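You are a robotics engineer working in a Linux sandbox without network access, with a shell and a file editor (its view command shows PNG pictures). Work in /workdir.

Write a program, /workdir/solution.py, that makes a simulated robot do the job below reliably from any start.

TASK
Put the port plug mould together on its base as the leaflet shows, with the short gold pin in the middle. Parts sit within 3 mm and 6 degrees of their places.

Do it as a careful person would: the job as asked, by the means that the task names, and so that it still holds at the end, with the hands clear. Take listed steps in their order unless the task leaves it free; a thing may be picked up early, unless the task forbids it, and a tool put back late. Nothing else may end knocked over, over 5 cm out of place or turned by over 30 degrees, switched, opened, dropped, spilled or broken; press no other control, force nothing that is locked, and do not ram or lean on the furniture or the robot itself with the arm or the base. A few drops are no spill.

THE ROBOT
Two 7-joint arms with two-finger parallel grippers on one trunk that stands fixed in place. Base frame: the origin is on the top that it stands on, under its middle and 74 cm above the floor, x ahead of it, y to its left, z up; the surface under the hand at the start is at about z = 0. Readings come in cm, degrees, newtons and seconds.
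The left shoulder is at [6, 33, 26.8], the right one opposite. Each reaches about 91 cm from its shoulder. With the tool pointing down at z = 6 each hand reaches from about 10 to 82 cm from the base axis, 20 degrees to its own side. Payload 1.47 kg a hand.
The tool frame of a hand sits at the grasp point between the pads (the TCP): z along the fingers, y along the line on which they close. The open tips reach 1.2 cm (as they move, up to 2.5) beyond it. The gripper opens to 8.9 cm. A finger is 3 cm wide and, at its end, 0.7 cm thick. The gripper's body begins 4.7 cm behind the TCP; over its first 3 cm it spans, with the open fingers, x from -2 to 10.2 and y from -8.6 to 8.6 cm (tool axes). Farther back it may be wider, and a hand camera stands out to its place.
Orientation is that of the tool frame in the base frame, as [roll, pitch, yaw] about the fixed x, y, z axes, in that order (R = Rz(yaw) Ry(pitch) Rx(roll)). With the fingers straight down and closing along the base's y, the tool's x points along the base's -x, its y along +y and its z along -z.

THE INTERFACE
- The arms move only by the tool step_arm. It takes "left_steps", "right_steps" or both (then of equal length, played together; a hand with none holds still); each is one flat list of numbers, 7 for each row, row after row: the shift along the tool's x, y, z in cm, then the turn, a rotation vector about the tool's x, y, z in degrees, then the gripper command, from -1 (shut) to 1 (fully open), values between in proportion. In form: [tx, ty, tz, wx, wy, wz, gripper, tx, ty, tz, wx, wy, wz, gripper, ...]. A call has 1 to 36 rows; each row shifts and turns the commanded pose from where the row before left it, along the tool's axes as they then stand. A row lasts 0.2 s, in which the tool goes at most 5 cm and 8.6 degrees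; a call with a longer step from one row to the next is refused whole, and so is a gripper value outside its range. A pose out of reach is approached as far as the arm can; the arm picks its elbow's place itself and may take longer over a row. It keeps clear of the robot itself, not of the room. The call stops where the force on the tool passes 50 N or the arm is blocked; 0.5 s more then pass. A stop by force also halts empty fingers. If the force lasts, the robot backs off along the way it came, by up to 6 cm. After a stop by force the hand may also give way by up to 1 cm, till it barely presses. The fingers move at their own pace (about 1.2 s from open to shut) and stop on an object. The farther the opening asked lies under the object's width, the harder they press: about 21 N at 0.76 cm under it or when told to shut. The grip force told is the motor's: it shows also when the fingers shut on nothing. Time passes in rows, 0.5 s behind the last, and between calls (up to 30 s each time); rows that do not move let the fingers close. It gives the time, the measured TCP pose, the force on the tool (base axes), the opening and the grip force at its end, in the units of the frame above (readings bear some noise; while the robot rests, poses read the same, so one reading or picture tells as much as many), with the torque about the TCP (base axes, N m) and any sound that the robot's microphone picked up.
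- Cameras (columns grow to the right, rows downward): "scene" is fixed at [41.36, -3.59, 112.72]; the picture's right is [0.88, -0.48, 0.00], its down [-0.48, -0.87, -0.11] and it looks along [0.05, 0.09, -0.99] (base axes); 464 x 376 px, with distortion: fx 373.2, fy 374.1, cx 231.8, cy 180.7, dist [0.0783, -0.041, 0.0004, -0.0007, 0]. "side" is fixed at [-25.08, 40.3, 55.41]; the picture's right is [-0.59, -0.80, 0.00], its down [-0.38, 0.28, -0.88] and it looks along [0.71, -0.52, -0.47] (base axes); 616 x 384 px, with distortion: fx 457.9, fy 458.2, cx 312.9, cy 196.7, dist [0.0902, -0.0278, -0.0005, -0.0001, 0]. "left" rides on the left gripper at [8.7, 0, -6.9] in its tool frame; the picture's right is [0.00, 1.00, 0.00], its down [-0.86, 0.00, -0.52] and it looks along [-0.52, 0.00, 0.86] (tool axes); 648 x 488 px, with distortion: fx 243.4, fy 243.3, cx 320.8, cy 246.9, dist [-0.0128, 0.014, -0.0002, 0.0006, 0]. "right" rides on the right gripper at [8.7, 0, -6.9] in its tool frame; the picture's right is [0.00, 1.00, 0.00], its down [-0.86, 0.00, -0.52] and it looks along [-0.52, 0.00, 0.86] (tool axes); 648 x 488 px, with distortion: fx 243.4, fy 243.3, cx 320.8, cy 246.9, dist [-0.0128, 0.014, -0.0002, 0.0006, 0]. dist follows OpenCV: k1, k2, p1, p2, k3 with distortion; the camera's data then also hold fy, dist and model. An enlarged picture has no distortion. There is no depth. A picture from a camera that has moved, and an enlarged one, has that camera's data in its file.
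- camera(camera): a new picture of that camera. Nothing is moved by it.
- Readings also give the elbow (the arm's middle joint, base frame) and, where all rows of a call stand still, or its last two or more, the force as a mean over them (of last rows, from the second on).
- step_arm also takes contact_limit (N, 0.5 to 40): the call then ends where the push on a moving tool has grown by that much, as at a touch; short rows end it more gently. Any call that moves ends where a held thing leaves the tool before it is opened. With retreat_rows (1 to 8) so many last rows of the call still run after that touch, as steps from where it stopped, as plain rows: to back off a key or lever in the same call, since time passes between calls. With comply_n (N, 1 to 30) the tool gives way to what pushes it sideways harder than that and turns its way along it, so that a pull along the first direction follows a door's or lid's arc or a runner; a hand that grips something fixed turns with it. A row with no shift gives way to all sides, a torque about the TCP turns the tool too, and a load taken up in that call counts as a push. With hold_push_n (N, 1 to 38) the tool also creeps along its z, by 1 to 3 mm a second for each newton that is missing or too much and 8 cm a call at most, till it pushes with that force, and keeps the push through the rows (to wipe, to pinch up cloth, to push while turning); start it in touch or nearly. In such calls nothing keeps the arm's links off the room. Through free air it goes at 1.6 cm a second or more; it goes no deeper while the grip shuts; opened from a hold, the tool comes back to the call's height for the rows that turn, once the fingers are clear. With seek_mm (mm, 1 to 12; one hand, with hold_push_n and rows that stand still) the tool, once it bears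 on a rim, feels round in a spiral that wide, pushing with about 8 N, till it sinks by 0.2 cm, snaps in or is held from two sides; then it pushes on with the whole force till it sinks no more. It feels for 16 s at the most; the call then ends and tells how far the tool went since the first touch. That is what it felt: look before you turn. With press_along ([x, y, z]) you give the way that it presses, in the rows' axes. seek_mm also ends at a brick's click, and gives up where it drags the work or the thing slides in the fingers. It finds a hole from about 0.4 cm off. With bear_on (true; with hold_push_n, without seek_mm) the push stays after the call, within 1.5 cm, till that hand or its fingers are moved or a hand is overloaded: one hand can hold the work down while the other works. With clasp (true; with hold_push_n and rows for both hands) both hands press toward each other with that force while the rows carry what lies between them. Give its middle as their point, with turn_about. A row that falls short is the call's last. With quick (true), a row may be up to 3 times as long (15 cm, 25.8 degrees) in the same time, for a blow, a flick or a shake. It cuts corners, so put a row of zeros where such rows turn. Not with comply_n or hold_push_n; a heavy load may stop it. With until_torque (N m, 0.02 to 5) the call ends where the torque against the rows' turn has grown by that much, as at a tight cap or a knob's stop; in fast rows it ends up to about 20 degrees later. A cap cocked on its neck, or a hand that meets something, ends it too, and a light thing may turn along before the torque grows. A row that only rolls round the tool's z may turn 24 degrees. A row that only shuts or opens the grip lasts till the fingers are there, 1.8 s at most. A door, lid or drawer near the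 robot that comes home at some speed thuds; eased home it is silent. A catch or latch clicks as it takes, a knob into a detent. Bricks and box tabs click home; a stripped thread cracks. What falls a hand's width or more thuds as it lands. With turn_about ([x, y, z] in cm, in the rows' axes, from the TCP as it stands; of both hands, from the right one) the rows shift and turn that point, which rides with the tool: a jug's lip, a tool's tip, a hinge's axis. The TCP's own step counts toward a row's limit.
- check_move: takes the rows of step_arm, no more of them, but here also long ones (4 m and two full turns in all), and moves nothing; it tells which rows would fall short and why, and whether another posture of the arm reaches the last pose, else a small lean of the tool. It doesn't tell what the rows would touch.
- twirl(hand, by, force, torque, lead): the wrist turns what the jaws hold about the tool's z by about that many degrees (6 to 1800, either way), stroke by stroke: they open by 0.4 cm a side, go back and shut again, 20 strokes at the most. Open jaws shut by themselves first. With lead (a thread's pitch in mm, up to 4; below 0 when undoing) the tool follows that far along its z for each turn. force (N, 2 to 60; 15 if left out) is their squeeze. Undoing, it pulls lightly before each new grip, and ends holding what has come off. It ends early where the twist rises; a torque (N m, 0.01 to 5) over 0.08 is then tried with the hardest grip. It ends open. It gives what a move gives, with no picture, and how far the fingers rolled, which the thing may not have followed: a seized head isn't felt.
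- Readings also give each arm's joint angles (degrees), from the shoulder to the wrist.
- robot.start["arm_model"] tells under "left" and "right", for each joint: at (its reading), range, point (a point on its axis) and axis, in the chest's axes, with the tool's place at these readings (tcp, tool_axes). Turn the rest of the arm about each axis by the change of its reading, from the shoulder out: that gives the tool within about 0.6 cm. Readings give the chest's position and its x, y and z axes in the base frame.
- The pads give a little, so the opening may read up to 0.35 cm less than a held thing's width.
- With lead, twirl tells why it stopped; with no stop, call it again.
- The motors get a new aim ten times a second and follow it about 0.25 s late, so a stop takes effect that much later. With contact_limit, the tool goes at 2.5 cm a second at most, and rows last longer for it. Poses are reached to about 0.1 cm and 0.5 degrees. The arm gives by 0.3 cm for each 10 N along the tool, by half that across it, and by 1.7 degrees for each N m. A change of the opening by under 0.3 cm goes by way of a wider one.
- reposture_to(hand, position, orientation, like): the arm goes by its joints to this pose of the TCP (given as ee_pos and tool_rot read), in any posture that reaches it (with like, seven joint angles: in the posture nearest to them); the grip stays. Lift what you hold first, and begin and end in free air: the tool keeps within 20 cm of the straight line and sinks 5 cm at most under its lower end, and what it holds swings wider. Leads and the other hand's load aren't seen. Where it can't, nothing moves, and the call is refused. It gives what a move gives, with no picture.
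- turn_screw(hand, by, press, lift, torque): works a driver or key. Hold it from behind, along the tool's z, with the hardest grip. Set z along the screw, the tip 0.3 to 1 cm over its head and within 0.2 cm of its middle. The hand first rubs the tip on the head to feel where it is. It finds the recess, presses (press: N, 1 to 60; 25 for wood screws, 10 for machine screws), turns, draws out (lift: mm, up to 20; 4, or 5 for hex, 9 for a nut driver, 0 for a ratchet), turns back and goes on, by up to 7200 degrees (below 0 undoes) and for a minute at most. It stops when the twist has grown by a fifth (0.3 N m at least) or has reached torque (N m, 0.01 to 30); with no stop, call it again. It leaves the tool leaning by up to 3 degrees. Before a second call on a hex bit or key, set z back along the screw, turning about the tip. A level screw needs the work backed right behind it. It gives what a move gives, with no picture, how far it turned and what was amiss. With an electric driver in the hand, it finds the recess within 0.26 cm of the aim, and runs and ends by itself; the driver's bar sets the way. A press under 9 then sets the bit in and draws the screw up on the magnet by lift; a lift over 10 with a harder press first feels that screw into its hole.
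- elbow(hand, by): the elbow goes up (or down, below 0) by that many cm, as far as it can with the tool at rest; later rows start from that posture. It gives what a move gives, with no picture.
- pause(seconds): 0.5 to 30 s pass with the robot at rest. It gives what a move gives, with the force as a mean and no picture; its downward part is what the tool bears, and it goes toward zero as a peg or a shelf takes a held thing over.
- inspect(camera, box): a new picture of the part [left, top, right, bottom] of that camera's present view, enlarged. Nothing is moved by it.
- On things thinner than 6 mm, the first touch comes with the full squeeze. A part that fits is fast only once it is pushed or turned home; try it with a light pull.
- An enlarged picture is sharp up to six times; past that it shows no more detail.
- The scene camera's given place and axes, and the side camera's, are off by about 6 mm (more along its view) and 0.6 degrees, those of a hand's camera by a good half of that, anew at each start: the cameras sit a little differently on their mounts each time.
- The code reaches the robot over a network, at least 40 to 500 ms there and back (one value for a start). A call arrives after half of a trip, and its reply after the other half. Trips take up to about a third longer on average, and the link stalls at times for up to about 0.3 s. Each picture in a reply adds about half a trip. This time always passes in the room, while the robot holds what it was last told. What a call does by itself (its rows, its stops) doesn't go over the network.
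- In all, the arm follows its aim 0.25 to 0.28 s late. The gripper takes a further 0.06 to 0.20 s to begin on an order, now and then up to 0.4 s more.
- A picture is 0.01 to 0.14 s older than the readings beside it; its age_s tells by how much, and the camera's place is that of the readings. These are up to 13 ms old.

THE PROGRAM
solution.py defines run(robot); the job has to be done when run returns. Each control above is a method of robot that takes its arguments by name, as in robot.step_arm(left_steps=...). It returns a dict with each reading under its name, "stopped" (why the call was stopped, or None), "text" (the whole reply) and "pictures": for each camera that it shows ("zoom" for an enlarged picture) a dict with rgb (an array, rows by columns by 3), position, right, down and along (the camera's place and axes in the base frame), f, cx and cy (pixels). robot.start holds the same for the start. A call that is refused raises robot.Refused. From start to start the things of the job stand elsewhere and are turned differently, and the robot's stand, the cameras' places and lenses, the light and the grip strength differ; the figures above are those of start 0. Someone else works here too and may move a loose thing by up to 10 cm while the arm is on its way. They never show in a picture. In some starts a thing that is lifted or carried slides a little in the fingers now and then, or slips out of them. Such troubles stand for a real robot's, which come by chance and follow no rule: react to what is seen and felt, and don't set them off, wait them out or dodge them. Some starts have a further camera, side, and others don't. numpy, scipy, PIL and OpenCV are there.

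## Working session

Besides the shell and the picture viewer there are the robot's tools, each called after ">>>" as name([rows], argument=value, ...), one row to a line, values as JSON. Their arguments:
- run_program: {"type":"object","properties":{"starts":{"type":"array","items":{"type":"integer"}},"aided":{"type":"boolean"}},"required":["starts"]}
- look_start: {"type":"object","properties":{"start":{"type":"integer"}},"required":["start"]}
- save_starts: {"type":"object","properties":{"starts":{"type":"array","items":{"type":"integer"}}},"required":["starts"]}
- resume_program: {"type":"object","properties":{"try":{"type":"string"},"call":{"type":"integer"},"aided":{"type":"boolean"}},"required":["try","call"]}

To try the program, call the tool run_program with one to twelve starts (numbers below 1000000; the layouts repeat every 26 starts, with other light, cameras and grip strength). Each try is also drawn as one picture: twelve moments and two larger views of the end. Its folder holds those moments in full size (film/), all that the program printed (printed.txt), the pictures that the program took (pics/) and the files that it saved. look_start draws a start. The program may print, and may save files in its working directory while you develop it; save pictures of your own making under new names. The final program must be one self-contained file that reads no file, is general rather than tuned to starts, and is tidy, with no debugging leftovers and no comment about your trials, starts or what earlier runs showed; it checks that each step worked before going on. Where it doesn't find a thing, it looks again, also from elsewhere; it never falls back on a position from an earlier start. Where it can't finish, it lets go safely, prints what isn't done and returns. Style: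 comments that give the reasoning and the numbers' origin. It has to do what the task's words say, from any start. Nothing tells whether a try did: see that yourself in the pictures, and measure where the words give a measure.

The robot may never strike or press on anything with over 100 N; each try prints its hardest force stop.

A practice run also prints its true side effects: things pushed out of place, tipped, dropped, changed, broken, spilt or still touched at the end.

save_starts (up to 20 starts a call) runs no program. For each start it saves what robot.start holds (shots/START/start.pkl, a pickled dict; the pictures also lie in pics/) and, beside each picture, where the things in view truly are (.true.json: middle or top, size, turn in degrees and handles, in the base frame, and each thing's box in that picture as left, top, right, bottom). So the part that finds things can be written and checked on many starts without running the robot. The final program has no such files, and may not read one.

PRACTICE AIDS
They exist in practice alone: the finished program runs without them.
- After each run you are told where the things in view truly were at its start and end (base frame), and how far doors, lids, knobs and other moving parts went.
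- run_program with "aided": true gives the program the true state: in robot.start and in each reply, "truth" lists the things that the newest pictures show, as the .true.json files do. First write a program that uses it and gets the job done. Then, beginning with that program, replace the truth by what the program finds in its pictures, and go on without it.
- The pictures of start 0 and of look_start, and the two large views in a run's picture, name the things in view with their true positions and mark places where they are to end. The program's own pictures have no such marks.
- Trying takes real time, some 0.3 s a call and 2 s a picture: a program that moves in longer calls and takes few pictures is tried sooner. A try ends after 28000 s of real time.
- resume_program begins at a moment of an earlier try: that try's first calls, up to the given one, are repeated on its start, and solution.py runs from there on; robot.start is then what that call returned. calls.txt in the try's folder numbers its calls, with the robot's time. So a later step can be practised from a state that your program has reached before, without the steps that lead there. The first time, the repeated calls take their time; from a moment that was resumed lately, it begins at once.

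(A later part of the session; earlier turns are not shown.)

```bash
cd /workdir; cat src/40_plan.py src/50_rig.py
```

```text
# ---------------------------------------------------------------------------
# Planning: ways for one arm that keep clear of the room, the robot and the parts
# ---------------------------------------------------------------------------

DOWN = turn("y", 180)
CARRY_HEIGHT = 14.5     # loads and finger tips travel 3 cm over the pillars
TIP_CLEARANCE = 0.18    # between the finger tips and what a part rests on: the arm's error in height


class Space:
    """What one arm must keep clear of. Its gaps are what is left over the margins, in cm."""

    def __init__(self, chain, table, room, other_arm, things):
        self.chain, self.to_table = chain, inverse(table)
        self.room, self.other_arm = room, other_arm
        self.mould = Thing(Shape([(-10, 10, -5, 5, 0, 13)]), table)
        self.tall = [thing for thing in things if moved(thing.pose, thing.shape.corners())[:, 2].max() > 5]
        self.loose = np.vstack([moved(thing.pose, thing.shape.skin()) for thing in things])
        # The margins stand for what is not known of the places: of the mast, the leaflet and the other arm.
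        balls = [np.insert(moved(thing.pose, thing.shape.skin()), 3, 0.5 if thing.shape is MAST else 1.2, axis=1)
                 for thing in room]
        balls += [MAST.balls + (0, 0, 0, 1.2), other_arm[0].shape.balls + (0, 0, 0, 3)]
        balls.append(np.insert(moved(other_arm[1].pose, other_arm[1].shape.corners()), 3, 5, axis=1))
        self.balls = np.vstack(balls)

    def _walls(self, points):
        local = moved(self.to_table, points)
        return np.minimum(TABLE_HIGH[1] - local[..., 1], local[..., 0] - TABLE_LOW[0])

    def arm_gaps(self, postures, hand):
        link, radii = self.chain.link_of, self.chain.radii
        centres = self.chain.balls(postures)
        moving = centres[:, link >= 2]
        gaps = [self._walls(moving) - 1.5, moving[..., 2] - 6, self.mould.distance(moving) - 1.5]
        gaps += [thing.distance(moving) - 1.5 for thing in self.room + self.tall]
        gaps += [thing.distance(moving) - 3 for thing in self.other_arm]
        gaps = (np.min(gaps, 0) - radii[link >= 2]).min(1)
        # The wrist and the hand against the same arm's foot and shoulder.
        near, far = link <= 2, link >= 5
        apart = length(centres[:, near, None] - centres[:, None, far]) - radii[near, None] - radii[far]
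        tools = self.chain.tools(postures)
        to_hand = hand.distance((centres[:, link <= 3] - tools[:, None, :3, 3]) @ tools[:, :3, :3]) - radii[link <= 3]
        return np.min([gaps, apart.min((1, 2)) - 1, to_hand.min(1) - 1.5], 0)

    def hand_gaps(self, tools, hand, margin):
        """The margin is the one to keep from the parts. Gaps over 2 cm all read 2."""
        corners = hand.corners()
        placed = corners @ tools[:, :3, :3].transpose(0, 2, 1) + tools[:, None, :3, 3]
        gaps = np.minimum(self._walls(placed).min(1) - 1.5, 2)
        # The tips may come close to the table, so it only counts once they would touch.
        gaps[placed[..., 2].min(1) < 0.1] = -1
        balls = np.vstack([self.balls, np.insert(self.loose, 3, margin, axis=1)])
        reach = balls[:, 3:] + 2
        within = ((balls[:, :3] > placed.min((0, 1)) - reach) & (balls[:, :3] < placed.max((0, 1)) + reach)).all(1)
        balls, reach = balls[within], reach[within]
        for i, tool in enumerate(tools):
            local = (balls[:, :3] - tool[:3, 3]) @ tool[:3, :3]
            close = ((local > corners.min(0) - reach) & (local < corners.max(0) + reach)).all(1)
            if close.any():
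                gaps[i] = min(gaps[i], (hand.distance(local[close]) - balls[close, 3]).min())
        return gaps

    def allowed(self, postures):
        """Which postures are well away from those that the controller has turned down."""
        return (np.abs(postures[:, None] - self.chain.refused).max(2) > 6).all(1)

    def route(self, start, goal, hand, chance):
        """Postures to pass, with straight joint moves between them; None if there is no way."""
        ends = np.array([start, goal])
        # An end that is already inside a margin only asks that the way gets no worse than that.
        arm_floor = min(0, self.arm_gaps(ends, hand).min() - 0.2)
        hand_floor = min(0, self.hand_gaps(self.chain.tools(ends), hand, 2).min() - 0.2)
        lowest = min(CARRY_HEIGHT - 1, self._lowest(ends, hand).min() - 0.5)

        def free(postures):
            good = (self._lowest(postures, hand) > lowest) & (self.arm_gaps(postures, hand) > arm_floor)
            good &= self.allowed(postures) | (np.abs(postures - start).max(1) < 12)
            if good.any():
                good[good] = self.hand_gaps(self.chain.tools(postures[good]), hand, 2) > hand_floor
            return good

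        def advance(a, b):
            """How far a straight move from a gets toward b."""
            way = np.linspace(a, b, 3 + int(np.abs((b - a) * JOINT_SWEEP).sum() / 3))
            for at in range(1, len(way), 12):
                good = free(way[at:at + 12])
                if not good.all():
                    return way[max(at + good.argmin() - 2, 0)], False
            return b, True

        # Grow a tree from each end, by turns toward a random posture and toward each other, till they meet.
        trees, low, high = ([[start]], [[goal]]), self.chain.range[:, 0] + 12, self.chain.range[:, 1] - 12
        mine = [start]
        for count in range(300):
            other = min(trees[1 - count % 2], key=lambda way: length((way[-1] - mine[-1]) * JOINT_SWEEP))
            end, met = advance(other[-1], mine[-1])
            if met:
                way = other + mine[::-1] if count % 2 else mine + other[::-1]
                break
            trees[1 - count % 2].append(other + [end])
            spread = chance.normal(size=7) * JOINT_SPREAD * chance.uniform(0.3, 1 + count / 100)
            via = np.clip(start + chance.random() * (goal - start) + spread, low, high)
            near = min(trees[1 - count % 2], key=lambda way: length((way[-1] - via) * JOINT_SWEEP))
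            mine = near + [advance(near[-1], via)[0]]
            trees[1 - count % 2].append(mine)
        else:
            return None
        # Leave out every posture that the way can do without.
        route, at = [], 0
        while at < len(way) - 1:
            at = next(i for i in range(len(way) - 1, at, -1) if i == at + 1 or advance(way[at], way[i])[1])
            route.append(way[at])
        return route

    def _lowest(self, postures, hand):
        tools = self.chain.tools(postures)
        return (tools[:, 2, :3] @ hand.corners().T).min(1) + tools[:, 2, 3]

    def postures(self, tools, hand, now, chance=None):
        """Postures that reach the tool poses, as (cost, which pose, posture), the best first.

        They are plain elbow-up ones; with chance, any that random guesses lead to.
        """
        if not len(tools):
            return []
        if chance is None:
            which = np.tile(np.arange(len(tools)), 7)
            guesses = self.chain.guesses(tools[which], np.repeat((0, 20, -20, 45, -45, 75, -75), len(tools)))
        else:
            which = np.arange(400) % len(tools)
            guesses = self.chain.guesses(tools[which], 0) + chance.normal(size=(400, 7)) * (35, 25, 50, 20, 80, 40, 60)
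        found, good = self.chain.solve(tools[which], guesses, swivel=chance is not None)
        # The arm is straight at 23 degrees of its fourth joint, and the wrist at 0 of its sixth.
        good &= self.allowed(found) & (found[:, 3] > 36) & (np.abs(found[:, 5]) > 12) & (np.abs(found[:, ::2]).max(1) < 155)
        if not good.any():
            return []
        found, which = found[good], which[good]
        gaps = self.arm_gaps(found, hand)
        costs = (np.abs(found[:, 2]) / 40 + np.abs(found[:, 4]) / 120 + np.maximum(np.abs(found[:, 6]) - 100, 0) / 25
                 + np.maximum(55 - found[:, 3], 0) / 10 + np.maximum(found[:, 3] - 155, 0) / 10
                 + np.maximum(3 - gaps, 0) + np.abs((found - now) * JOINT_SWEEP).sum(1) / 150)
        return [(costs[i], which[i], found[i]) for i in np.argsort(costs) if gaps[i] > 0]

    def follow(self, posture, tools, hand):
        """The posture after the tool has passed these poses, or None if the arm can't or would touch."""
        way = [posture]
        for tool in tools:
            found, good = self.chain.solve(tool[None], [way[-1]])
            if not good[0] or found[0, 3] < 33:
                return None
            way.append(found[0])
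        way = np.array(way)
        return way[-1] if self.arm_gaps(way, hand).min() > 0 and self.allowed(way).all() else None


# Roughly how far each joint swings the hand, in cm for a degree; and how widely to try it for a way round.
JOINT_SWEEP = np.array([1.0, 1.0, 0.7, 0.8, 0.4, 0.4, 0.2])
JOINT_SPREAD = np.array([20, 20, 25, 25, 20, 20, 30])


class Hold:
    """A part's pose in the tool frame, and its width between the pads."""

    def __init__(self, kind, pose, width):
        self.kind, self.pose, self.width = kind, pose, width

    def tool(self, pose):
        """Where the tool is when the part is at that pose."""
        return pose @ inverse(self.pose)

    def laden(self, hand):
        """The hand's shape with a box round the part."""
        corners = moved(self.pose, self.kind.shape.corners())
        return Shape(np.vstack([hand.boxes, [np.column_stack([corners.min(0), corners.max(0)])]]))


def pad_points(tool, width):
    return moved(tool, grid(spaced(-1.6, 1.6, 0.1), [0], finger_tips(width) - spaced(0, 4, 0.1)))


def standing_hold(kind, tilt, width, yaw=0):
    """A hold on a standing part, evenly about its middle. The hand leans by tilt, its camera upward."""
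    tool = turn("z", yaw) @ DOWN @ turn("y", tilt)
    pad = pad_points(tool, width)
    # A leaning pad touches with a corner only, so it goes deeper where the part allows.
    deepest = max(kind.height - kind.bite - abs(tilt) / 45 * (kind is not INSERT), TIP_CLEARANCE)
    rise = deepest - pad[:, 2].min()
    touching = pad[pad[:, 2] + rise <= kind.height]
    return Hold(kind, inverse(shift(*-touching[:, :2].mean(0), rise) @ tool), width)


def corner_hold(kind, tilt):
    """A hold with the pads' upper corners, which keeps the hand farthest from what stands behind the part."""
    tool = DOWN @ turn("y", tilt)
    # The pads' ends cross the part's axis at this height, 0.6 cm or more from their corners.
    crossing = kind.height - kind.bite * math.cos(math.radians(tilt)) ** 2
    along = min(2.6, (crossing - TIP_CLEARANCE) / math.sin(math.radians(abs(tilt))))
    point = moved(tool, (math.copysign(along - 1.6, tilt), 0, finger_tips(kind.width)))
    return Hold(kind, inverse(shift(*-point) @ shift(z=crossing) @ tool), kind.width)


def pressing_hold(kind, tilt):
    """The finger tips set on a flat part's top, 3.2 cm apart: that suits the ring as well as the plates."""
    tool = DOWN @ turn("y", tilt)
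    point = moved(tool, (-1.6 * np.sign(tilt), 0, finger_tips(3.2)))
    spot = Kind("spot", Shape(rods=[(0, 0, 0.1, 0, kind.height)]), ())
    return Hold(spot, inverse(shift(*-point) @ shift(z=kind.height) @ tool), 3.2)


def lying_hold(kind, tilt):
    """A hold on the top end of a lying part, with the hand leaning toward that end; None if it is too slight.

    Leaning by over 30 degrees, the hand can stand the part up, so the pads must then stay over its foot.
    """
    lying, tool = kind.rests[1], turn("z", 180 * (tilt < 0)) @ DOWN @ turn("y", tilt)
    tool = shift(z=TIP_CLEARANCE - pad_points(tool, kind.width)[:, 2].min()) @ tool
    for along in np.arange(-3, 8, 0.05):
        pad = pad_points(inverse(lying) @ shift(along) @ tool, kind.width)
        # The part's x points down, so these points cover its axis.
        bite = kind.height - pad[pad[:, 0] > 0, 2].min(initial=99)
        if bite <= kind.bite and (abs(tilt) <= 30 or pad[:, 2].min() > TIP_CLEARANCE):
            return Hold(kind, inverse(shift(along) @ tool) @ lying, kind.width) if bite > 0.5 else None
    return None


def holds(part):
    """The ways to hold a part as it rests, in groups from the surest to the least sure."""
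    kind = part.kind
    if not part.upright:
        return [[hold] for hold in (lying_hold(kind, tilt) for tilt in (60, 66, 54, -36, 0, 25, -20)) if hold]
    # The spacer block is also narrow enough along the mould's long way.
    ways = [(kind.width, 0)] + [(2.6, 90), (2.6, 270)] * (kind is SPACER)
    groups = [[standing_hold(kind, tilt, *way) for tilt in tilts for way in ways]
              for tilts in ((0,), (15, -15), (30, -30), (45,), (60,))]
    return groups + [[corner_hold(kind, tilt) for tilt in (-22, -32, 37)]] * kind.round


class Visit:
    """A checked way for a hand to a part's pose: to the posture, straight to the knee, then plumb down.

    high and knee are shifts from where the way ends; at the knee the finger tips are just over the part.
    """

    def __init__(self, cost, hand, pose, hold, opening, posture, high, knee):
        self.cost, self.hand, self.pose, self.hold, self.opening = cost, hand, pose, hold, opening
        self.posture, self.high, self.knee = posture, high, knee


def best_visit(space, hand, now, poses, hold, margin=0.25, plays=(0.75, 0.45), chance=None, plumb=False):
    """The best of the part's poses at which this hand can take it up or set it down, or None.

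    plays are the gaps to try between each open pad and the part.
    """
    best = None
    poses, tools = np.array(poses), np.array([hold.tool(pose) for pose in poses])
    within = length(tools[:, :3, 3] - WRIST * tools[:, :3, 2] - space.chain.shoulder) < WRIST_REACH
    if not within.any():
        return None
    poses, tools = poses[within], tools[within]
    shut = space.hand_gaps(tools, gripper(hold.width), margin)
    for play in plays:
        opening = min(hold.width + 2 * play, FULL_OPENING)
        shape = gripper(opening)
        gaps = np.minimum(shut, space.hand_gaps(tools, shape, margin))
        free = np.flatnonzero(gaps > 0)
        options = [(cost + 2 * max(1 - gaps[free[i]], 0) + 4 * (plays[0] - play), free[i], posture)
                   for cost, i, posture in space.postures(tools[free], shape, now, chance)]
        for cost, i, posture in sorted(options, key=lambda option: option[0])[:20]:
            if best and cost > best.cost:
                break
            for knee, high in ways_up(tools[i], hold, space.mould.pose[:2, 3])[:1 if plumb else None]:
                line = np.array([shift(*offset) @ tools[i] for offset in (knee / 2, *np.linspace(knee, high, 13))])
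                # Straight up, a part stays within its own outline; on a slant it needs checking.
                swept = hold.laden(shape) if high[:2].any() else shape
                top = space.follow(posture, line[1::4], shape)
                if top is not None and space.hand_gaps(line, swept, margin).min() > 0:
                    best = Visit(cost, hand, poses[i], hold, opening, top, high, knee)
                    break
    return best


def ways_up(tool, hold, middle):
    """Knees and ends of ways up to carrying height: plumb, or slanting toward the table's middle or the wrist."""
    heights = moved(tool @ hold.pose, hold.kind.shape.corners())[:, 2]
    tips = moved(tool, gripper(hold.width).corners())[:, 2].min()
    knee = np.array([0, 0, heights.max() + 1 - tips])
    rise = max(CARRY_HEIGHT - min(tips, heights.min()), 5)
    inward, back = middle - tool[:2, 3], -tool[:2, 2]
    slants = [np.zeros(2)]
    if length(back) > 0.1:
        slants += [back * 0.6, back * 1.3]
    if length(inward) > 20:
        slants += [turn("z", aside)[:2, :2] @ inward / length(inward) * share
                   for aside, share in ((0, 0.3), (0, 0.8), (0, 1.6), (35, 1.2), (-35, 1.2))]
    return [(knee, np.append(slant * (rise - knee[2]), rise)) for slant in slants]


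# ---------------------------------------------------------------------------
# The robot's controls, in terms of poses
# ---------------------------------------------------------------------------

class Setback(Exception):
    """A step didn't work out; the job takes a fresh look and tries it again."""


class Rig:
    def __init__(self, robot):
        self.robot, self.now = robot, robot.start
        self.chains = {hand: Chain(robot.start, hand) for hand in HANDS}
        self.aims = {hand: self.tool(hand) for hand in HANDS}
        self.openings = dict.fromkeys(HANDS, FULL_OPENING)
        self.screens = [Thing(MAST)]    # fixed things that stand in the cameras' way
        self.mounts = {camera: np.eye(4) for camera in robot.start["pictures"]}
        self.first = {camera: View(picture, np.eye(4), self._blockers(camera))
                      for camera, picture in robot.start["pictures"].items()}
        self.lenses = {hand: inverse(self.tool(hand)) @ self.first[hand].told for hand in HANDS}

    def tool(self, hand):
        return frame(Rotation.from_euler("xyz", self.now[hand + "_tool_rot"], degrees=True).as_matrix(),
                     self.now[hand + "_ee_pos"])

    def posture(self, hand):
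        return np.array(self.now[hand + "_joint angles"], float)

    def width(self, hand):
        return float(np.clip(self.now[hand + "_gripper_width"], 0, FULL_OPENING))

    def body(self, hand, shape=gripper):
        """The arm and its hand as things."""
        chain = self.chains[hand]
        balls = np.column_stack([chain.balls(self.posture(hand)[None])[0], chain.radii])
        return [Thing(Shape(balls=balls)), Thing(shape(self.width(hand)), self.tool(hand))]

    def _blockers(self, camera):
        return self.screens + [thing for hand in HANDS
                               for thing in self.body(hand, fingers_and_nose if hand == camera else gripper)]

    def look(self, camera, points=None):
        """A new picture: the whole view, or one enlarged round these points (None if they are out of sight)."""
        first = self.first[camera]
        if points is None:
            picture = self.robot.camera(camera=camera)["pictures"][camera]
        else:
            pose = (self.tool(camera) @ self.lenses[camera] if camera in HANDS else first.told) @ self.mounts[camera]
            local = moved(inverse(pose), points)
            pixels = first.f * local[:, :2] / np.maximum(local[:, 2:], 1) + first.centre
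            if not ((local[:, 2] > 1) & (pixels > 0).all(1) & (pixels < first.size).all(1)).any():
                return None
            low, high = np.clip([pixels.min(0), pixels.max(0)], 0, first.size)
            # Pictures are sharp up to six times.
            size = first.size * np.clip(((high - low + 12) / first.size).max(), 1 / 6, 0.98)
            corner = np.clip((low + high - size) / 2, 0, first.size - size)
            box = [int(n) for n in (*corner, *(corner + size))]
            picture = self.robot.inspect(camera=camera, box=box)["pictures"]["zoom"]
        view = View(picture, self.mounts[camera], self._blockers(camera), first.wood[:2])
        if camera in HANDS:
            # The arm settles by some 0.5 mm after a call; the picture's own data have its present place.
            view.tool = view.told @ inverse(self.lenses[camera])
        return view

    def look_at(self, camera, *things, border=1.0):
        corners = np.vstack([moved(thing.pose, thing.shape.corners()) for thing in things])
        return self.look(camera, (corners[:, None] + grid([-border, border], [-border, border], [0])).reshape(-1, 3))

    def felt(self, hand):
        """The force on the resting hand, as a mean over half a second."""
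        self.now = self.robot.pause(seconds=0.5)
        return np.array(self.now[hand + "_force"], float)

    def rows(self, hand, poses, **options):
        """Takes the aim through these poses, one to a row. Gives why the arm stopped, or None."""
        command = 2 * self.openings[hand] / FULL_OPENING - 1
        for at in range(0, len(poses), 36):
            way, numbers = [self.aims[hand], *poses[at:at + 36]], []
            for before, after in zip(way, way[1:]):
                step = inverse(before) @ after
                numbers += [*step[:3, 3], *twist(step), command]
            self.now = self.robot.step_arm(**{hand + "_steps": [float(n) for n in numbers]}, **options)
            tool, stop = self.tool(hand), self.now["stopped"]
            if not stop and length(way[-1][:3, 3] - tool[:3, 3]) < 0.6:
                self.aims[hand] = way[-1]
                continue
            self.aims[hand] = tool
            if "on the row's line" in self.now["text"]:
                # After a touch the aim stays on the way, as far along as the tool got.
                fine = [a + (b - a) * share for a, b in zip(way, way[1:]) for share in np.linspace(0, 1, 21)]
                nearest = min(fine, key=lambda pose: length(pose[:3, 3] - tool[:3, 3]))
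                self.aims[hand] = frame(Rotation.from_matrix(nearest[:3, :3]).as_matrix(), nearest[:3, 3])
            return stop or "the hand fell short"
        return None

    def line(self, hand, goal, pace=2.5, **options):
        """Moves straight to the goal, at about pace cm a row; a fast move sets off and ends gently."""
        start = self.aims[hand]
        way = np.append(goal[:3, 3] - start[:3, 3], np.radians(twist(goal @ inverse(start))))
        count = math.ceil(max(length(way[:3]) / pace, math.degrees(length(way[3:])) / 6, 1))
        steps = [0.3, 0.6] + [1] * (count - 1) + [0.6, 0.3] if count > 1 and pace > 1 else [1] * count
        shares = np.cumsum(steps) / np.sum(steps)
        return self.rows(hand, [nudged(start, way * share, start[:3, 3]) for share in shares], **options)

    def offset(self, hand, goal):
        """The aim that brings the hand to the goal if it stays as far off its aim as it is now.

        The arm ignores changes under 1 mm, so such corrections ride on longer moves.
        """
        tool, aim = self.tool(hand), self.aims[hand]
        return frame(aim[:3, :3] @ tool[:3, :3].T @ goal[:3, :3], goal[:3, 3] + aim[:3, 3] - tool[:3, 3])

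    def open(self, hand, opening):
        """Opens or shuts the fingers; a row that does only that lasts till they are there."""
        self.openings[hand] = min(opening, FULL_OPENING)
        self.rows(hand, [self.aims[hand]])

    def swing(self, hand, goal):
        """A straight joint move, cut into pieces that reposture_to takes as they are."""
        chain, start = self.chains[hand], self.posture(hand)
        for count in range(1, 9):
            places = chain.tools(np.linspace(start, goal, 8 * count + 1))[:, :3, 3]
            pieces = [places[8 * i:8 * i + 9] for i in range(count)]
            # It picks another way if the tool would stray 20 cm from the line or sink 5 cm under its lower end.
            if all(length(piece - np.linspace(piece[0], piece[-1], 9)).max() < 12
                   and piece[:, 2].min() > piece[::8, 2].min() - 3 for piece in pieces):
                break
        for posture in np.linspace(start, goal, count + 1)[1:]:
            tool = chain.tools(posture[None])[0]
            try:
                self.now = self.robot.reposture_to(
                    hand=hand, position=tool[:3, 3].tolist(), like=posture.tolist(),
                    orientation=Rotation.from_matrix(tool[:3, :3]).as_euler("xyz", degrees=True).tolist())
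            except self.robot.Refused as refusal:
                chain.refuse((posture + self.posture(hand)) / 2, posture)
                return str(refusal)
            self.aims[hand] = self.tool(hand) if self.now["stopped"] else tool
            if self.now["stopped"]:
                return self.now["stopped"]
        return None
```

```bash
cd /workdir; cat src/60_scene.py src/65_choose.py
```

```text
# ---------------------------------------------------------------------------
# Knowing where everything is, and getting about in it
# ---------------------------------------------------------------------------

# Upper arm upright, hand high and turned a little inward: clear of the wall and of the other arm's work.
PARKED = np.array([15.0, 0, 0, 55, 0, 115, 0])
# The most telling colours and the largest things first, so that their likes aren't taken for smaller ones.
LOOSE_KINDS = (RACK, CAVITY, COVER, RETAINER, CORE, EJECTOR, SPACER, RING, BUSH, INSERT, SPRING)
PINS = (GOLD_PIN, STEEL_PIN)


class Scene:
    def __init__(self, robot):
        self.rig = Rig(robot)
        self.chance = np.random.default_rng(0)
        self.base = Part(BASE, None)
        self.room = []
        self.loose, self.placed = [], []
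        self.hand = None                 # the one at work; the other is parked
        self.held = self.hold = None     # the part in it, and how it sits there
        self.bases = {}                  # the base's pose as each hand sees it
        self.last_seen = {}              # where each kind of part last went missing
        self.fallen = set()              # the kinds of which a part may be lying on its side

    @property
    def table(self):
        """The base's pose, with y toward the wall."""
        return self.base.pose

    def things(self, *but):
        return [thing for thing in [self.base] + self.placed + self.loose if thing not in but]

    def forget(self, *parts):
        self.loose = [part for part in self.loose if part not in parts]

    def rebase(self, pose):
        """Takes a new measure of the base; what has been placed on it goes along."""
        change = pose @ inverse(self.table)
        for part in [self.base] + self.placed:
            part.pose = change @ part.pose

    # -- getting about ------------------------------------------------------

    def space(self, hand, *but, other_parked=False):
        other = HANDS[hand == "left"]
        body = self.rig.body(other)
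        if other_parked:
            chain = self.rig.chains[other]
            body = [Thing(Shape(balls=np.column_stack([chain.balls(PARKED[None])[0], chain.radii]))),
                    Thing(gripper(FULL_OPENING), chain.tools(PARKED[None])[0])]
        return Space(self.rig.chains[hand], self.table, self.room, body, self.things(*but))

    def travel(self, hand, posture):
        """Takes the arm to a posture by a checked way, with the other arm parked."""
        if posture is not PARKED:
            self.park(HANDS[hand == "left"])
            self.hand = hand
        shape = gripper(self.rig.width(hand))
        if self.held and hand == self.hand:
            shape = self.hold.laden(shape)
        route = self.space(hand).route(self.rig.posture(hand), posture, shape, self.chance)
        if route is None:
            self.rig.chains[hand].refuse(posture)
            raise Setback(f"no way for the {hand} arm")
        for via in route:
            stop = self.rig.swing(hand, via)
            if stop:
                raise Setback(stop)

    def park(self, hand):
        if length(self.rig.tool(hand)[:3, 3] - self.rig.chains[hand].tools(PARKED[None])[0, :3, 3]) > 3:
            self.travel(hand, PARKED)

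    def aim_camera(self, hand, point, distance, stances):
        """Brings the hand's camera to look at the point, from the best of the stances (heading, tilt).

        At heading 0 the camera is on the hand's far side. Gives whether one of them could be reached.
        """
        rig = self.rig
        away = point - rig.chains[hand].shoulder
        tools = []
        for heading, tilt in stances:
            tool = turn("z", math.degrees(math.atan2(away[1], away[0])) + 180 + heading) @ DOWN @ turn("y", tilt)
            lens = tool @ rig.lenses[hand]
            tools.append(shift(*(point - distance * lens[:3, 2] - lens[:3, 3])) @ tool)
        tools, shape = np.array(tools), gripper(rig.width(hand))
        space = self.space(hand, other_parked=True)
        tools = tools[space.hand_gaps(tools, shape, 2) > 0]
        options = space.postures(tools, shape, rig.posture(hand))
        try:
            if options:
                self.travel(hand, options[0][2])
        except Setback:
            return False
        return bool(options)

    # -- the fixed things ---------------------------------------------------

    def find_room(self):
        """Finds the base and the leaflet; the wall and the table's edges follow from them."""
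        rig = self.rig
        views = rig.first
        for attempt in range(3):
            found = [(settle(BASE, pose, view), camera) for camera, view in views.items()
                     for pose in spots(BASE, np.eye(4), view, (10, -50), (90, 50), 3)]
            # The hand cameras are nearer and better placed than the fixed ones, so they come first.
            found = [(f.share + (camera in HANDS), f.pose) for f, camera in found if f.share > 0.6 and f.count > 180]
            base = max(found, key=lambda f: f[0])[1] if found else None
            leaflet = None if base is None else find_leaflet(base, [views[c] for c in views if c != "side"])
            if leaflet is not None:
                self.base.pose = base if (inverse(base) @ leaflet)[1, 3] > 0 else base @ turn("z", 180)
                self.room = [Thing(LEAFLET, leaflet @ LEAFLET_STANCE), Thing(LEAFLET_FOOT, leaflet), Thing(MAST)]
                rig.screens = self.room
                return
            # Nothing is known of the room yet, but straight up is free, and gives a wider view.
            for hand in HANDS:
                rig.line(hand, shift(z=6) @ rig.aims[hand])
            views = {camera: rig.look(camera) for camera in views}
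        raise Setback("the base and the leaflet are not to be seen")

    def calibrate(self, hand):
        """Finds how the hand's camera really sits, from the base seen from all round.

        Turning the hand shows the camera's offset; leaning it and changing the distance show its tilt.
        """
        rig, views = self.rig, []
        self.park(HANDS[hand == "left"])
        rig.open(hand, FULL_OPENING)
        base = Thing(BASE.shape, self.base.resting())
        for heading, tilt, distance in ((-110, 0, 27), (-55, -25, 36), (0, 0, 25), (0, 20, 38), (55, -25, 26), (110, 0, 34)):
            stances = [(heading + change, tilt) for change in (0, -20, 20)]
            if self.aim_camera(hand, moved(self.table, (0, 0, 4)), distance, stances):
                views.append(rig.look_at(hand, base))
        for reach in (1.0, 0.2):
            found = fit(base, views, freedom(xy=1, z=0.05, yaw=2), self.loose + self.placed, reach, mount=rig.mounts[hand])
            base.pose = found.pose
        if len(views) < 3 or found.share < 0.55:
            rig.mounts[hand][:] = np.eye(4)
            raise Setback(f"the {hand} camera could not be calibrated")
        self.bases[hand] = base.pose
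        self.rebase(base.pose)

    # -- the loose things ---------------------------------------------------

    def missing(self):
        """The kinds of which some part is not accounted for."""
        known = [part.kind for part in self.loose + self.placed + [self.held] if part]
        wanted = [RACK] + [step.kind for step in STEPS]
        return [kind for kind in LOOSE_KINDS + PINS if known.count(kind) < wanted.count(kind)]

    def on_table(self, place):
        local = moved(inverse(self.table), place)[..., :2]
        return (local > TABLE_LOW).all(-1) & (local < TABLE_HIGH).all(-1)

    def overlaps(self, part, depth=0.4):
        middle = (0, 0, part.kind.height / 2)
        points = moved(part.pose, np.vstack([part.shape.skin(), middle]))
        return any(thing.distance(points).min() < -depth for thing in self.things(part) + self.room)

    def bears_out(self, part, found, view):
        """Whether the view shows the part there. True fits have 0.7 and more of their edges, false ones under 0.5."""
        return found.share > 0.6 and found.count > 20 and colour_share(part, view, self.things(part)) > 0.35

    def spot_parts(self, camera, wide=None):
        """Looks for the missing parts from where the camera is: the whole view first, then each likely spot closely."""
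        if self.missing():
            wide = wide or self.rig.look(camera)
        for kind in self.missing():
            # Pins stand in the rack only.
            for rest in kind.rests[kind in PINS:1 + (kind in self.fallen)]:
                self.spot_kind(camera, wide, kind, rest)
        self.spot_pins(camera)

    def spot_kind(self, camera, wide, kind, rest):
        corners = moved(self.table, grid(*zip(TABLE_LOW, TABLE_HIGH), [0]))[:, :2]
        for rough in spots(kind, rest, wide, corners.min(0), corners.max(0), 12):
            middle = np.append(Part(kind, rough).middle[:2], 0.3)
            if kind not in self.missing():
                return
            if not self.on_table(middle) or any(t.distance(middle[None])[0] < 0.3 for t in self.things() + self.room):
                continue
            view = self.rig.look_at(camera, Thing(kind.shape, rough), border=3)
            if view is not None:
                # A small patch of colour tells little of a part's heading.
                swing = 15 if kind.radius > 4 else 180 if kind.round else 90
                found = settle(kind, rough, view, self.things(), swing=swing)
                part = Part(kind, found.pose)
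                if self.bears_out(part, found, view) and not self.overlaps(part):
                    self.loose.append(part)

    def spot_pins(self, camera):
        rack = next((part for part in self.loose if part.kind is RACK), None)
        if rack is None or not set(PINS) & set(self.missing()) or not self.refit(camera, rack):
            return
        for x, y in RACK_HOLES:
            pose = rack.pose @ shift(x, y, RACK_FLOOR)
            if any(length(part.pose[:3, 3] - pose[:3, 3]) < 1 for part in self.loose):
                continue
            view = self.rig.look_at(camera, Thing(STEEL_PIN.shape, pose))
            for kind in PINS:
                if view is not None and kind in self.missing():
                    found = settle(kind, pose, view, self.things(), radius=0.4)
                    part = Part(kind, found.pose, RACK_FLOOR)
                    if self.bears_out(part, found, view):
                        self.loose.append(part)
                        break

    def refit(self, camera, part):
        """Looks closely at a loose part. Gives whether it is there, or None if it is hidden; if gone, it is forgotten."""
        others = self.things(part)
        view = self.rig.look_at(camera, part)
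        if view is None or len(outline(part, view, others)[0]) <= 20:
            return None
        found = settle(part.kind, part.resting(), view, others, radius=0.8, swing=3)
        if found.share > 0.55:
            part.pose = found.pose
            return True
        self.last_seen[part.kind] = part.middle
        self.forget(part, *[pin for pin in self.loose if part.kind is RACK and pin.foot == RACK_FLOOR])
        return False

    def check_round(self, hand, place):
        """Makes sure that the parts round a place are still where they were; one may have been moved by 10 cm."""
        wide = self.rig.look(hand)
        for part in list(self.loose):
            others = self.things(part)
            if part.distance(place[None])[0] < 20 and len(outline(part, wide, others)[0]) > 20:
                found = fit(part, [wide], freedom(xy=0.2, yaw=1), others)
                if not self.bears_out(Part(part.kind, found.pose), found, wide):
                    self.refit(hand, part)
        known = len(self.loose)
        self.spot_parts(hand, wide)
        for part in self.loose[known:]:
            if part.distance(place[None])[0] < 15:
                raise Setback(f"the {part.kind.name} has turned up in a new place")

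    def survey(self, kind=None):
        """Looks over the table, from one place after another, till every part is found, or one of this kind.

        The search for one kind begins where it went missing, and goes round a second time from nearer by.
        """
        # Over the table's middle and its ends, then round the mast, which hides much.
        stations = [*moved(self.table, [(0, 5, 0), (30, 0, 0), (-30, 0, 0), (40, 20, 0), (-40, 20, 0), (40, -20, 0),
                                        (-40, -20, 0)]), *np.array([(8, 0, 0), (0, 12, 0), (0, -12, 0)])]
        rounds = [(48, (-25, -10)), (34, (10, 25))][:2 if kind else 1]
        plan = list(itertools.product(rounds, stations))
        if kind in self.last_seen:
            place = self.last_seen[kind] * (1, 1, 0)
            plan = [(way, place) for way in rounds[::-1]] + sorted(plan, key=lambda p: (-p[0][0], length(p[1] - place)))
        for (distance, tilts), point in plan:
            if any(part.kind is kind for part in self.loose) or not self.missing():
                return
            stances = list(itertools.product(range(-120, 121, 30), tilts))
            if any(self.aim_camera(hand, point, distance, stances) for hand in sorted(HANDS, key=lambda h: h != self.hand)):
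                self.spot_parts(self.hand)


# ---------------------------------------------------------------------------
# Choosing how to get a part to its seat
# ---------------------------------------------------------------------------

class Move:
    """What to do next with a part. After the visit up it is seated, or set down by the visit down, or drawn along a way."""

    def __init__(self, part, up, down=None, way=None, cost=0.0):
        self.part, self.up, self.down, self.way, self.cost = part, up, down, way, cost


class Planner(Scene):
    def visit(self, hand, part, poses, hold, **options):
        space = self.space(hand, part, other_parked=True)
        return best_visit(space, hand, self.rig.posture(hand), poses, hold, **options)

    def seat_visit(self, hand, step, hold):
        """The way to set a part on its seat from that hold, or None."""
        # Only the bush and the ring stand clear of pins and pillars; all else is held from the long sides.
        yaws = range(0, 360, 30 if step.kind in (BUSH, RING) else 180)
        seats = [self.table @ flat(step.x, 0, yaw, step.foot) for yaw in yaws]
        return self.visit(hand, None, seats, hold, margin=0.05, plays=(0.4,), plumb=True)

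    def free_places(self, hand, part):
        """A few new places for the part, well apart, with room for the fingers, and handy for this arm."""
        room = max(part.kind.radius, part.kind.height / 2) + 3
        spans = [np.arange(low + room + 5, high - room - 5, 2) for low, high in zip(TABLE_LOW, TABLE_HIGH)]
        places = moved(self.table, grid(*spans, [0.2]))
        feet = [Thing(Shape(rods=[(*chain.shoulder[:2], 12, 0, 30)])) for chain in self.rig.chains.values()]
        gaps = np.min([thing.distance(places) for thing in self.things(part)]
                      + [thing.distance(places) - 4 for thing in self.room + feet], 0) - room
        # The arm is most at ease about 48 cm from its shoulder; the nearer the base, the shorter the carry.
        costs = (np.abs(length(places[:, :2] - self.rig.chains[hand].shoulder[:2]) - 48)
                 + 0.3 * length(places - self.table[:3, 3]) - 2 * np.minimum(gaps, 4))
        chosen = [part.middle[:2]]
        for place in places[gaps > 0][np.argsort(costs[gaps > 0]), :2]:
            if len(chosen) <= 5 and length(place - chosen).min() > 10:
                chosen.append(place)
        return chosen[1:]

    def table_visit(self, hand, step, part, hold, moves=1):
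        """The way to set the part down from that hold, where so many more moves can seat it; or None."""
        rest = part.kind.rests[moves - 1]
        # A part that is to lie must also point the right way, so its headings are tried in turn.
        headings = np.arange(0, 360, 20).reshape(1 if moves == 1 else 9, -1)
        for place, yaws in itertools.product(self.free_places(hand, part), headings):
            visit = self.visit(hand, part, [flat(*place, yaw) @ rest for yaw in yaws], hold)
            if visit and self.plan(step, part, moves, visit.pose):
                return visit
        return None

    def plan(self, step, part, moves, pose=None, chance=None):
        """The first of so many moves that end with the part on its seat, or None.

        pose is where an earlier move would leave the part; with chance, any posture may take it up.
        """
        resting = part if pose is None else Part(part.kind, pose)
        for rank, group in enumerate(holds(resting)):
            options = []
            for hold, hand in itertools.product(group, HANDS):
                up = self.visit(hand, part, resting.twins(), hold, chance=chance)
                down = up and (self.seat_visit(hand, step, hold) if moves == 1
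                               else self.table_visit(hand, step, part, hold, moves - 1))
                if down:
                    # A change of hands takes a little longer.
                    cost = 3 * rank + up.cost + down.cost + (hand != self.hand)
                    options.append(Move(part, up, down if moves > 1 else None, cost=cost))
            if options:
                return min(options, key=lambda move: move.cost)
        return None

    def drag_ways(self, step, part):
        """A few free shifts along the table after which the part can be taken up."""
        pose, ways = part.resting(), []
        inward = math.degrees(math.atan2(*(self.table - pose)[1::-1, 3]))
        skin, others = moved(pose, part.shape.skin()), self.things(part) + self.room
        for distance, aside in itertools.product((6, 10, 14, 19), (0, 25, -25, 50, -50, 75, -75, 100, -100)):
            way = moved(turn("z", inward + aside), (distance, 0, 0))
            swept = np.vstack([skin + way * share for share in spaced(0, 1, 1 / distance)])
            gaps = np.min([thing.distance(swept) for thing in others], 0)
            # The way must keep 0.6 cm from all else, or as much as the part has now.
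            if len(ways) < 5 and gaps.min() > min(0.6, gaps[:len(skin)].min() - 0.1) and self.on_table(swept).all():
                # One cm short must do as well, since the part lags a little.
                if any(self.plan(step, part, moves, shift(*way * (1 - 1 / distance)) @ pose) for moves in (1, 2)):
                    ways.append(way)
        return ways

    def plan_drag(self, step, part, chance):
        """A move that draws a flat part, by pressing on its top, to where it can be taken up; or None."""
        ways = self.drag_ways(step, part) if len(part.kind.rests) == 1 else []
        # The tips may press anywhere along a plate, the nearer its middle the better.
        end = max(part.shape.corners()[:, 0].max() - 2.5, 0)
        for along, tilt, hand in itertools.product(dict.fromkeys((0, end, -end)), (0, 25, -25, 45, 60), HANDS):
            hold, space = pressing_hold(part.kind, tilt), self.space(hand, part, other_parked=True)
            poses, shape = [part.resting() @ flat(along, 0, yaw) for yaw in range(0, 360, 15)], gripper(hold.width)
            while poses and ways:
                visit = best_visit(space, hand, self.rig.posture(hand), poses, hold, plays=(0,), chance=chance)
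                if visit is None:
                    break
                tool = hold.tool(visit.pose)
                low = space.follow(visit.posture, [shift(*visit.knee) @ tool, tool], shape)
                for way in ways if low is not None else ():
                    line = np.array([shift(*(way * share)) @ tool for share in spaced(0, 1, 0.1)])
                    if space.hand_gaps(line, shape, 0.25).min() > 0 and space.follow(low, line[2::2], shape) is not None:
                        return Move(part, visit, way=way)
                poses = [pose for pose in poses if not np.array_equal(pose, visit.pose)]
        return None

    def best_move(self, step, parts, chance):
        """The fewest moves come first; a lying part may need a third, to be turned round before it is stood up."""
        for moves in (1, 2, 3):
            options = [self.plan(step, part, moves, chance=chance) for part in parts if moves < 3 or not part.upright]
            if any(options):
                return min(filter(None, options), key=lambda move: move.cost)
        return next(filter(None, (self.plan_drag(step, part, chance) for part in parts)), None)

    def choose(self, step):
        """The next move toward this step: with one of its parts, or else with a neighbour that is in the way."""
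        parts = [part for part in self.loose if part.kind is step.kind]
        near = sorted(((min(other.distance(part.middle[None])[0] for part in parts), i, other)
                       for i, other in enumerate(self.loose) if other.kind not in (step.kind, RACK, *PINS)))
        for chance in (None, self.chance):
            move = self.best_move(step, parts, chance)
            for gap, _, other in near[:3]:
                if move is None and gap < 18:
                    self.forget(other)
                    helps = self.best_move(step, parts, chance)
                    self.loose.append(other)
                    move = helps and self.plan(next(later for later in STEPS if later.kind is other.kind), other, 2)
            if move:
                return move
        raise Setback(f"no way to take up the {step.kind.name}")
```

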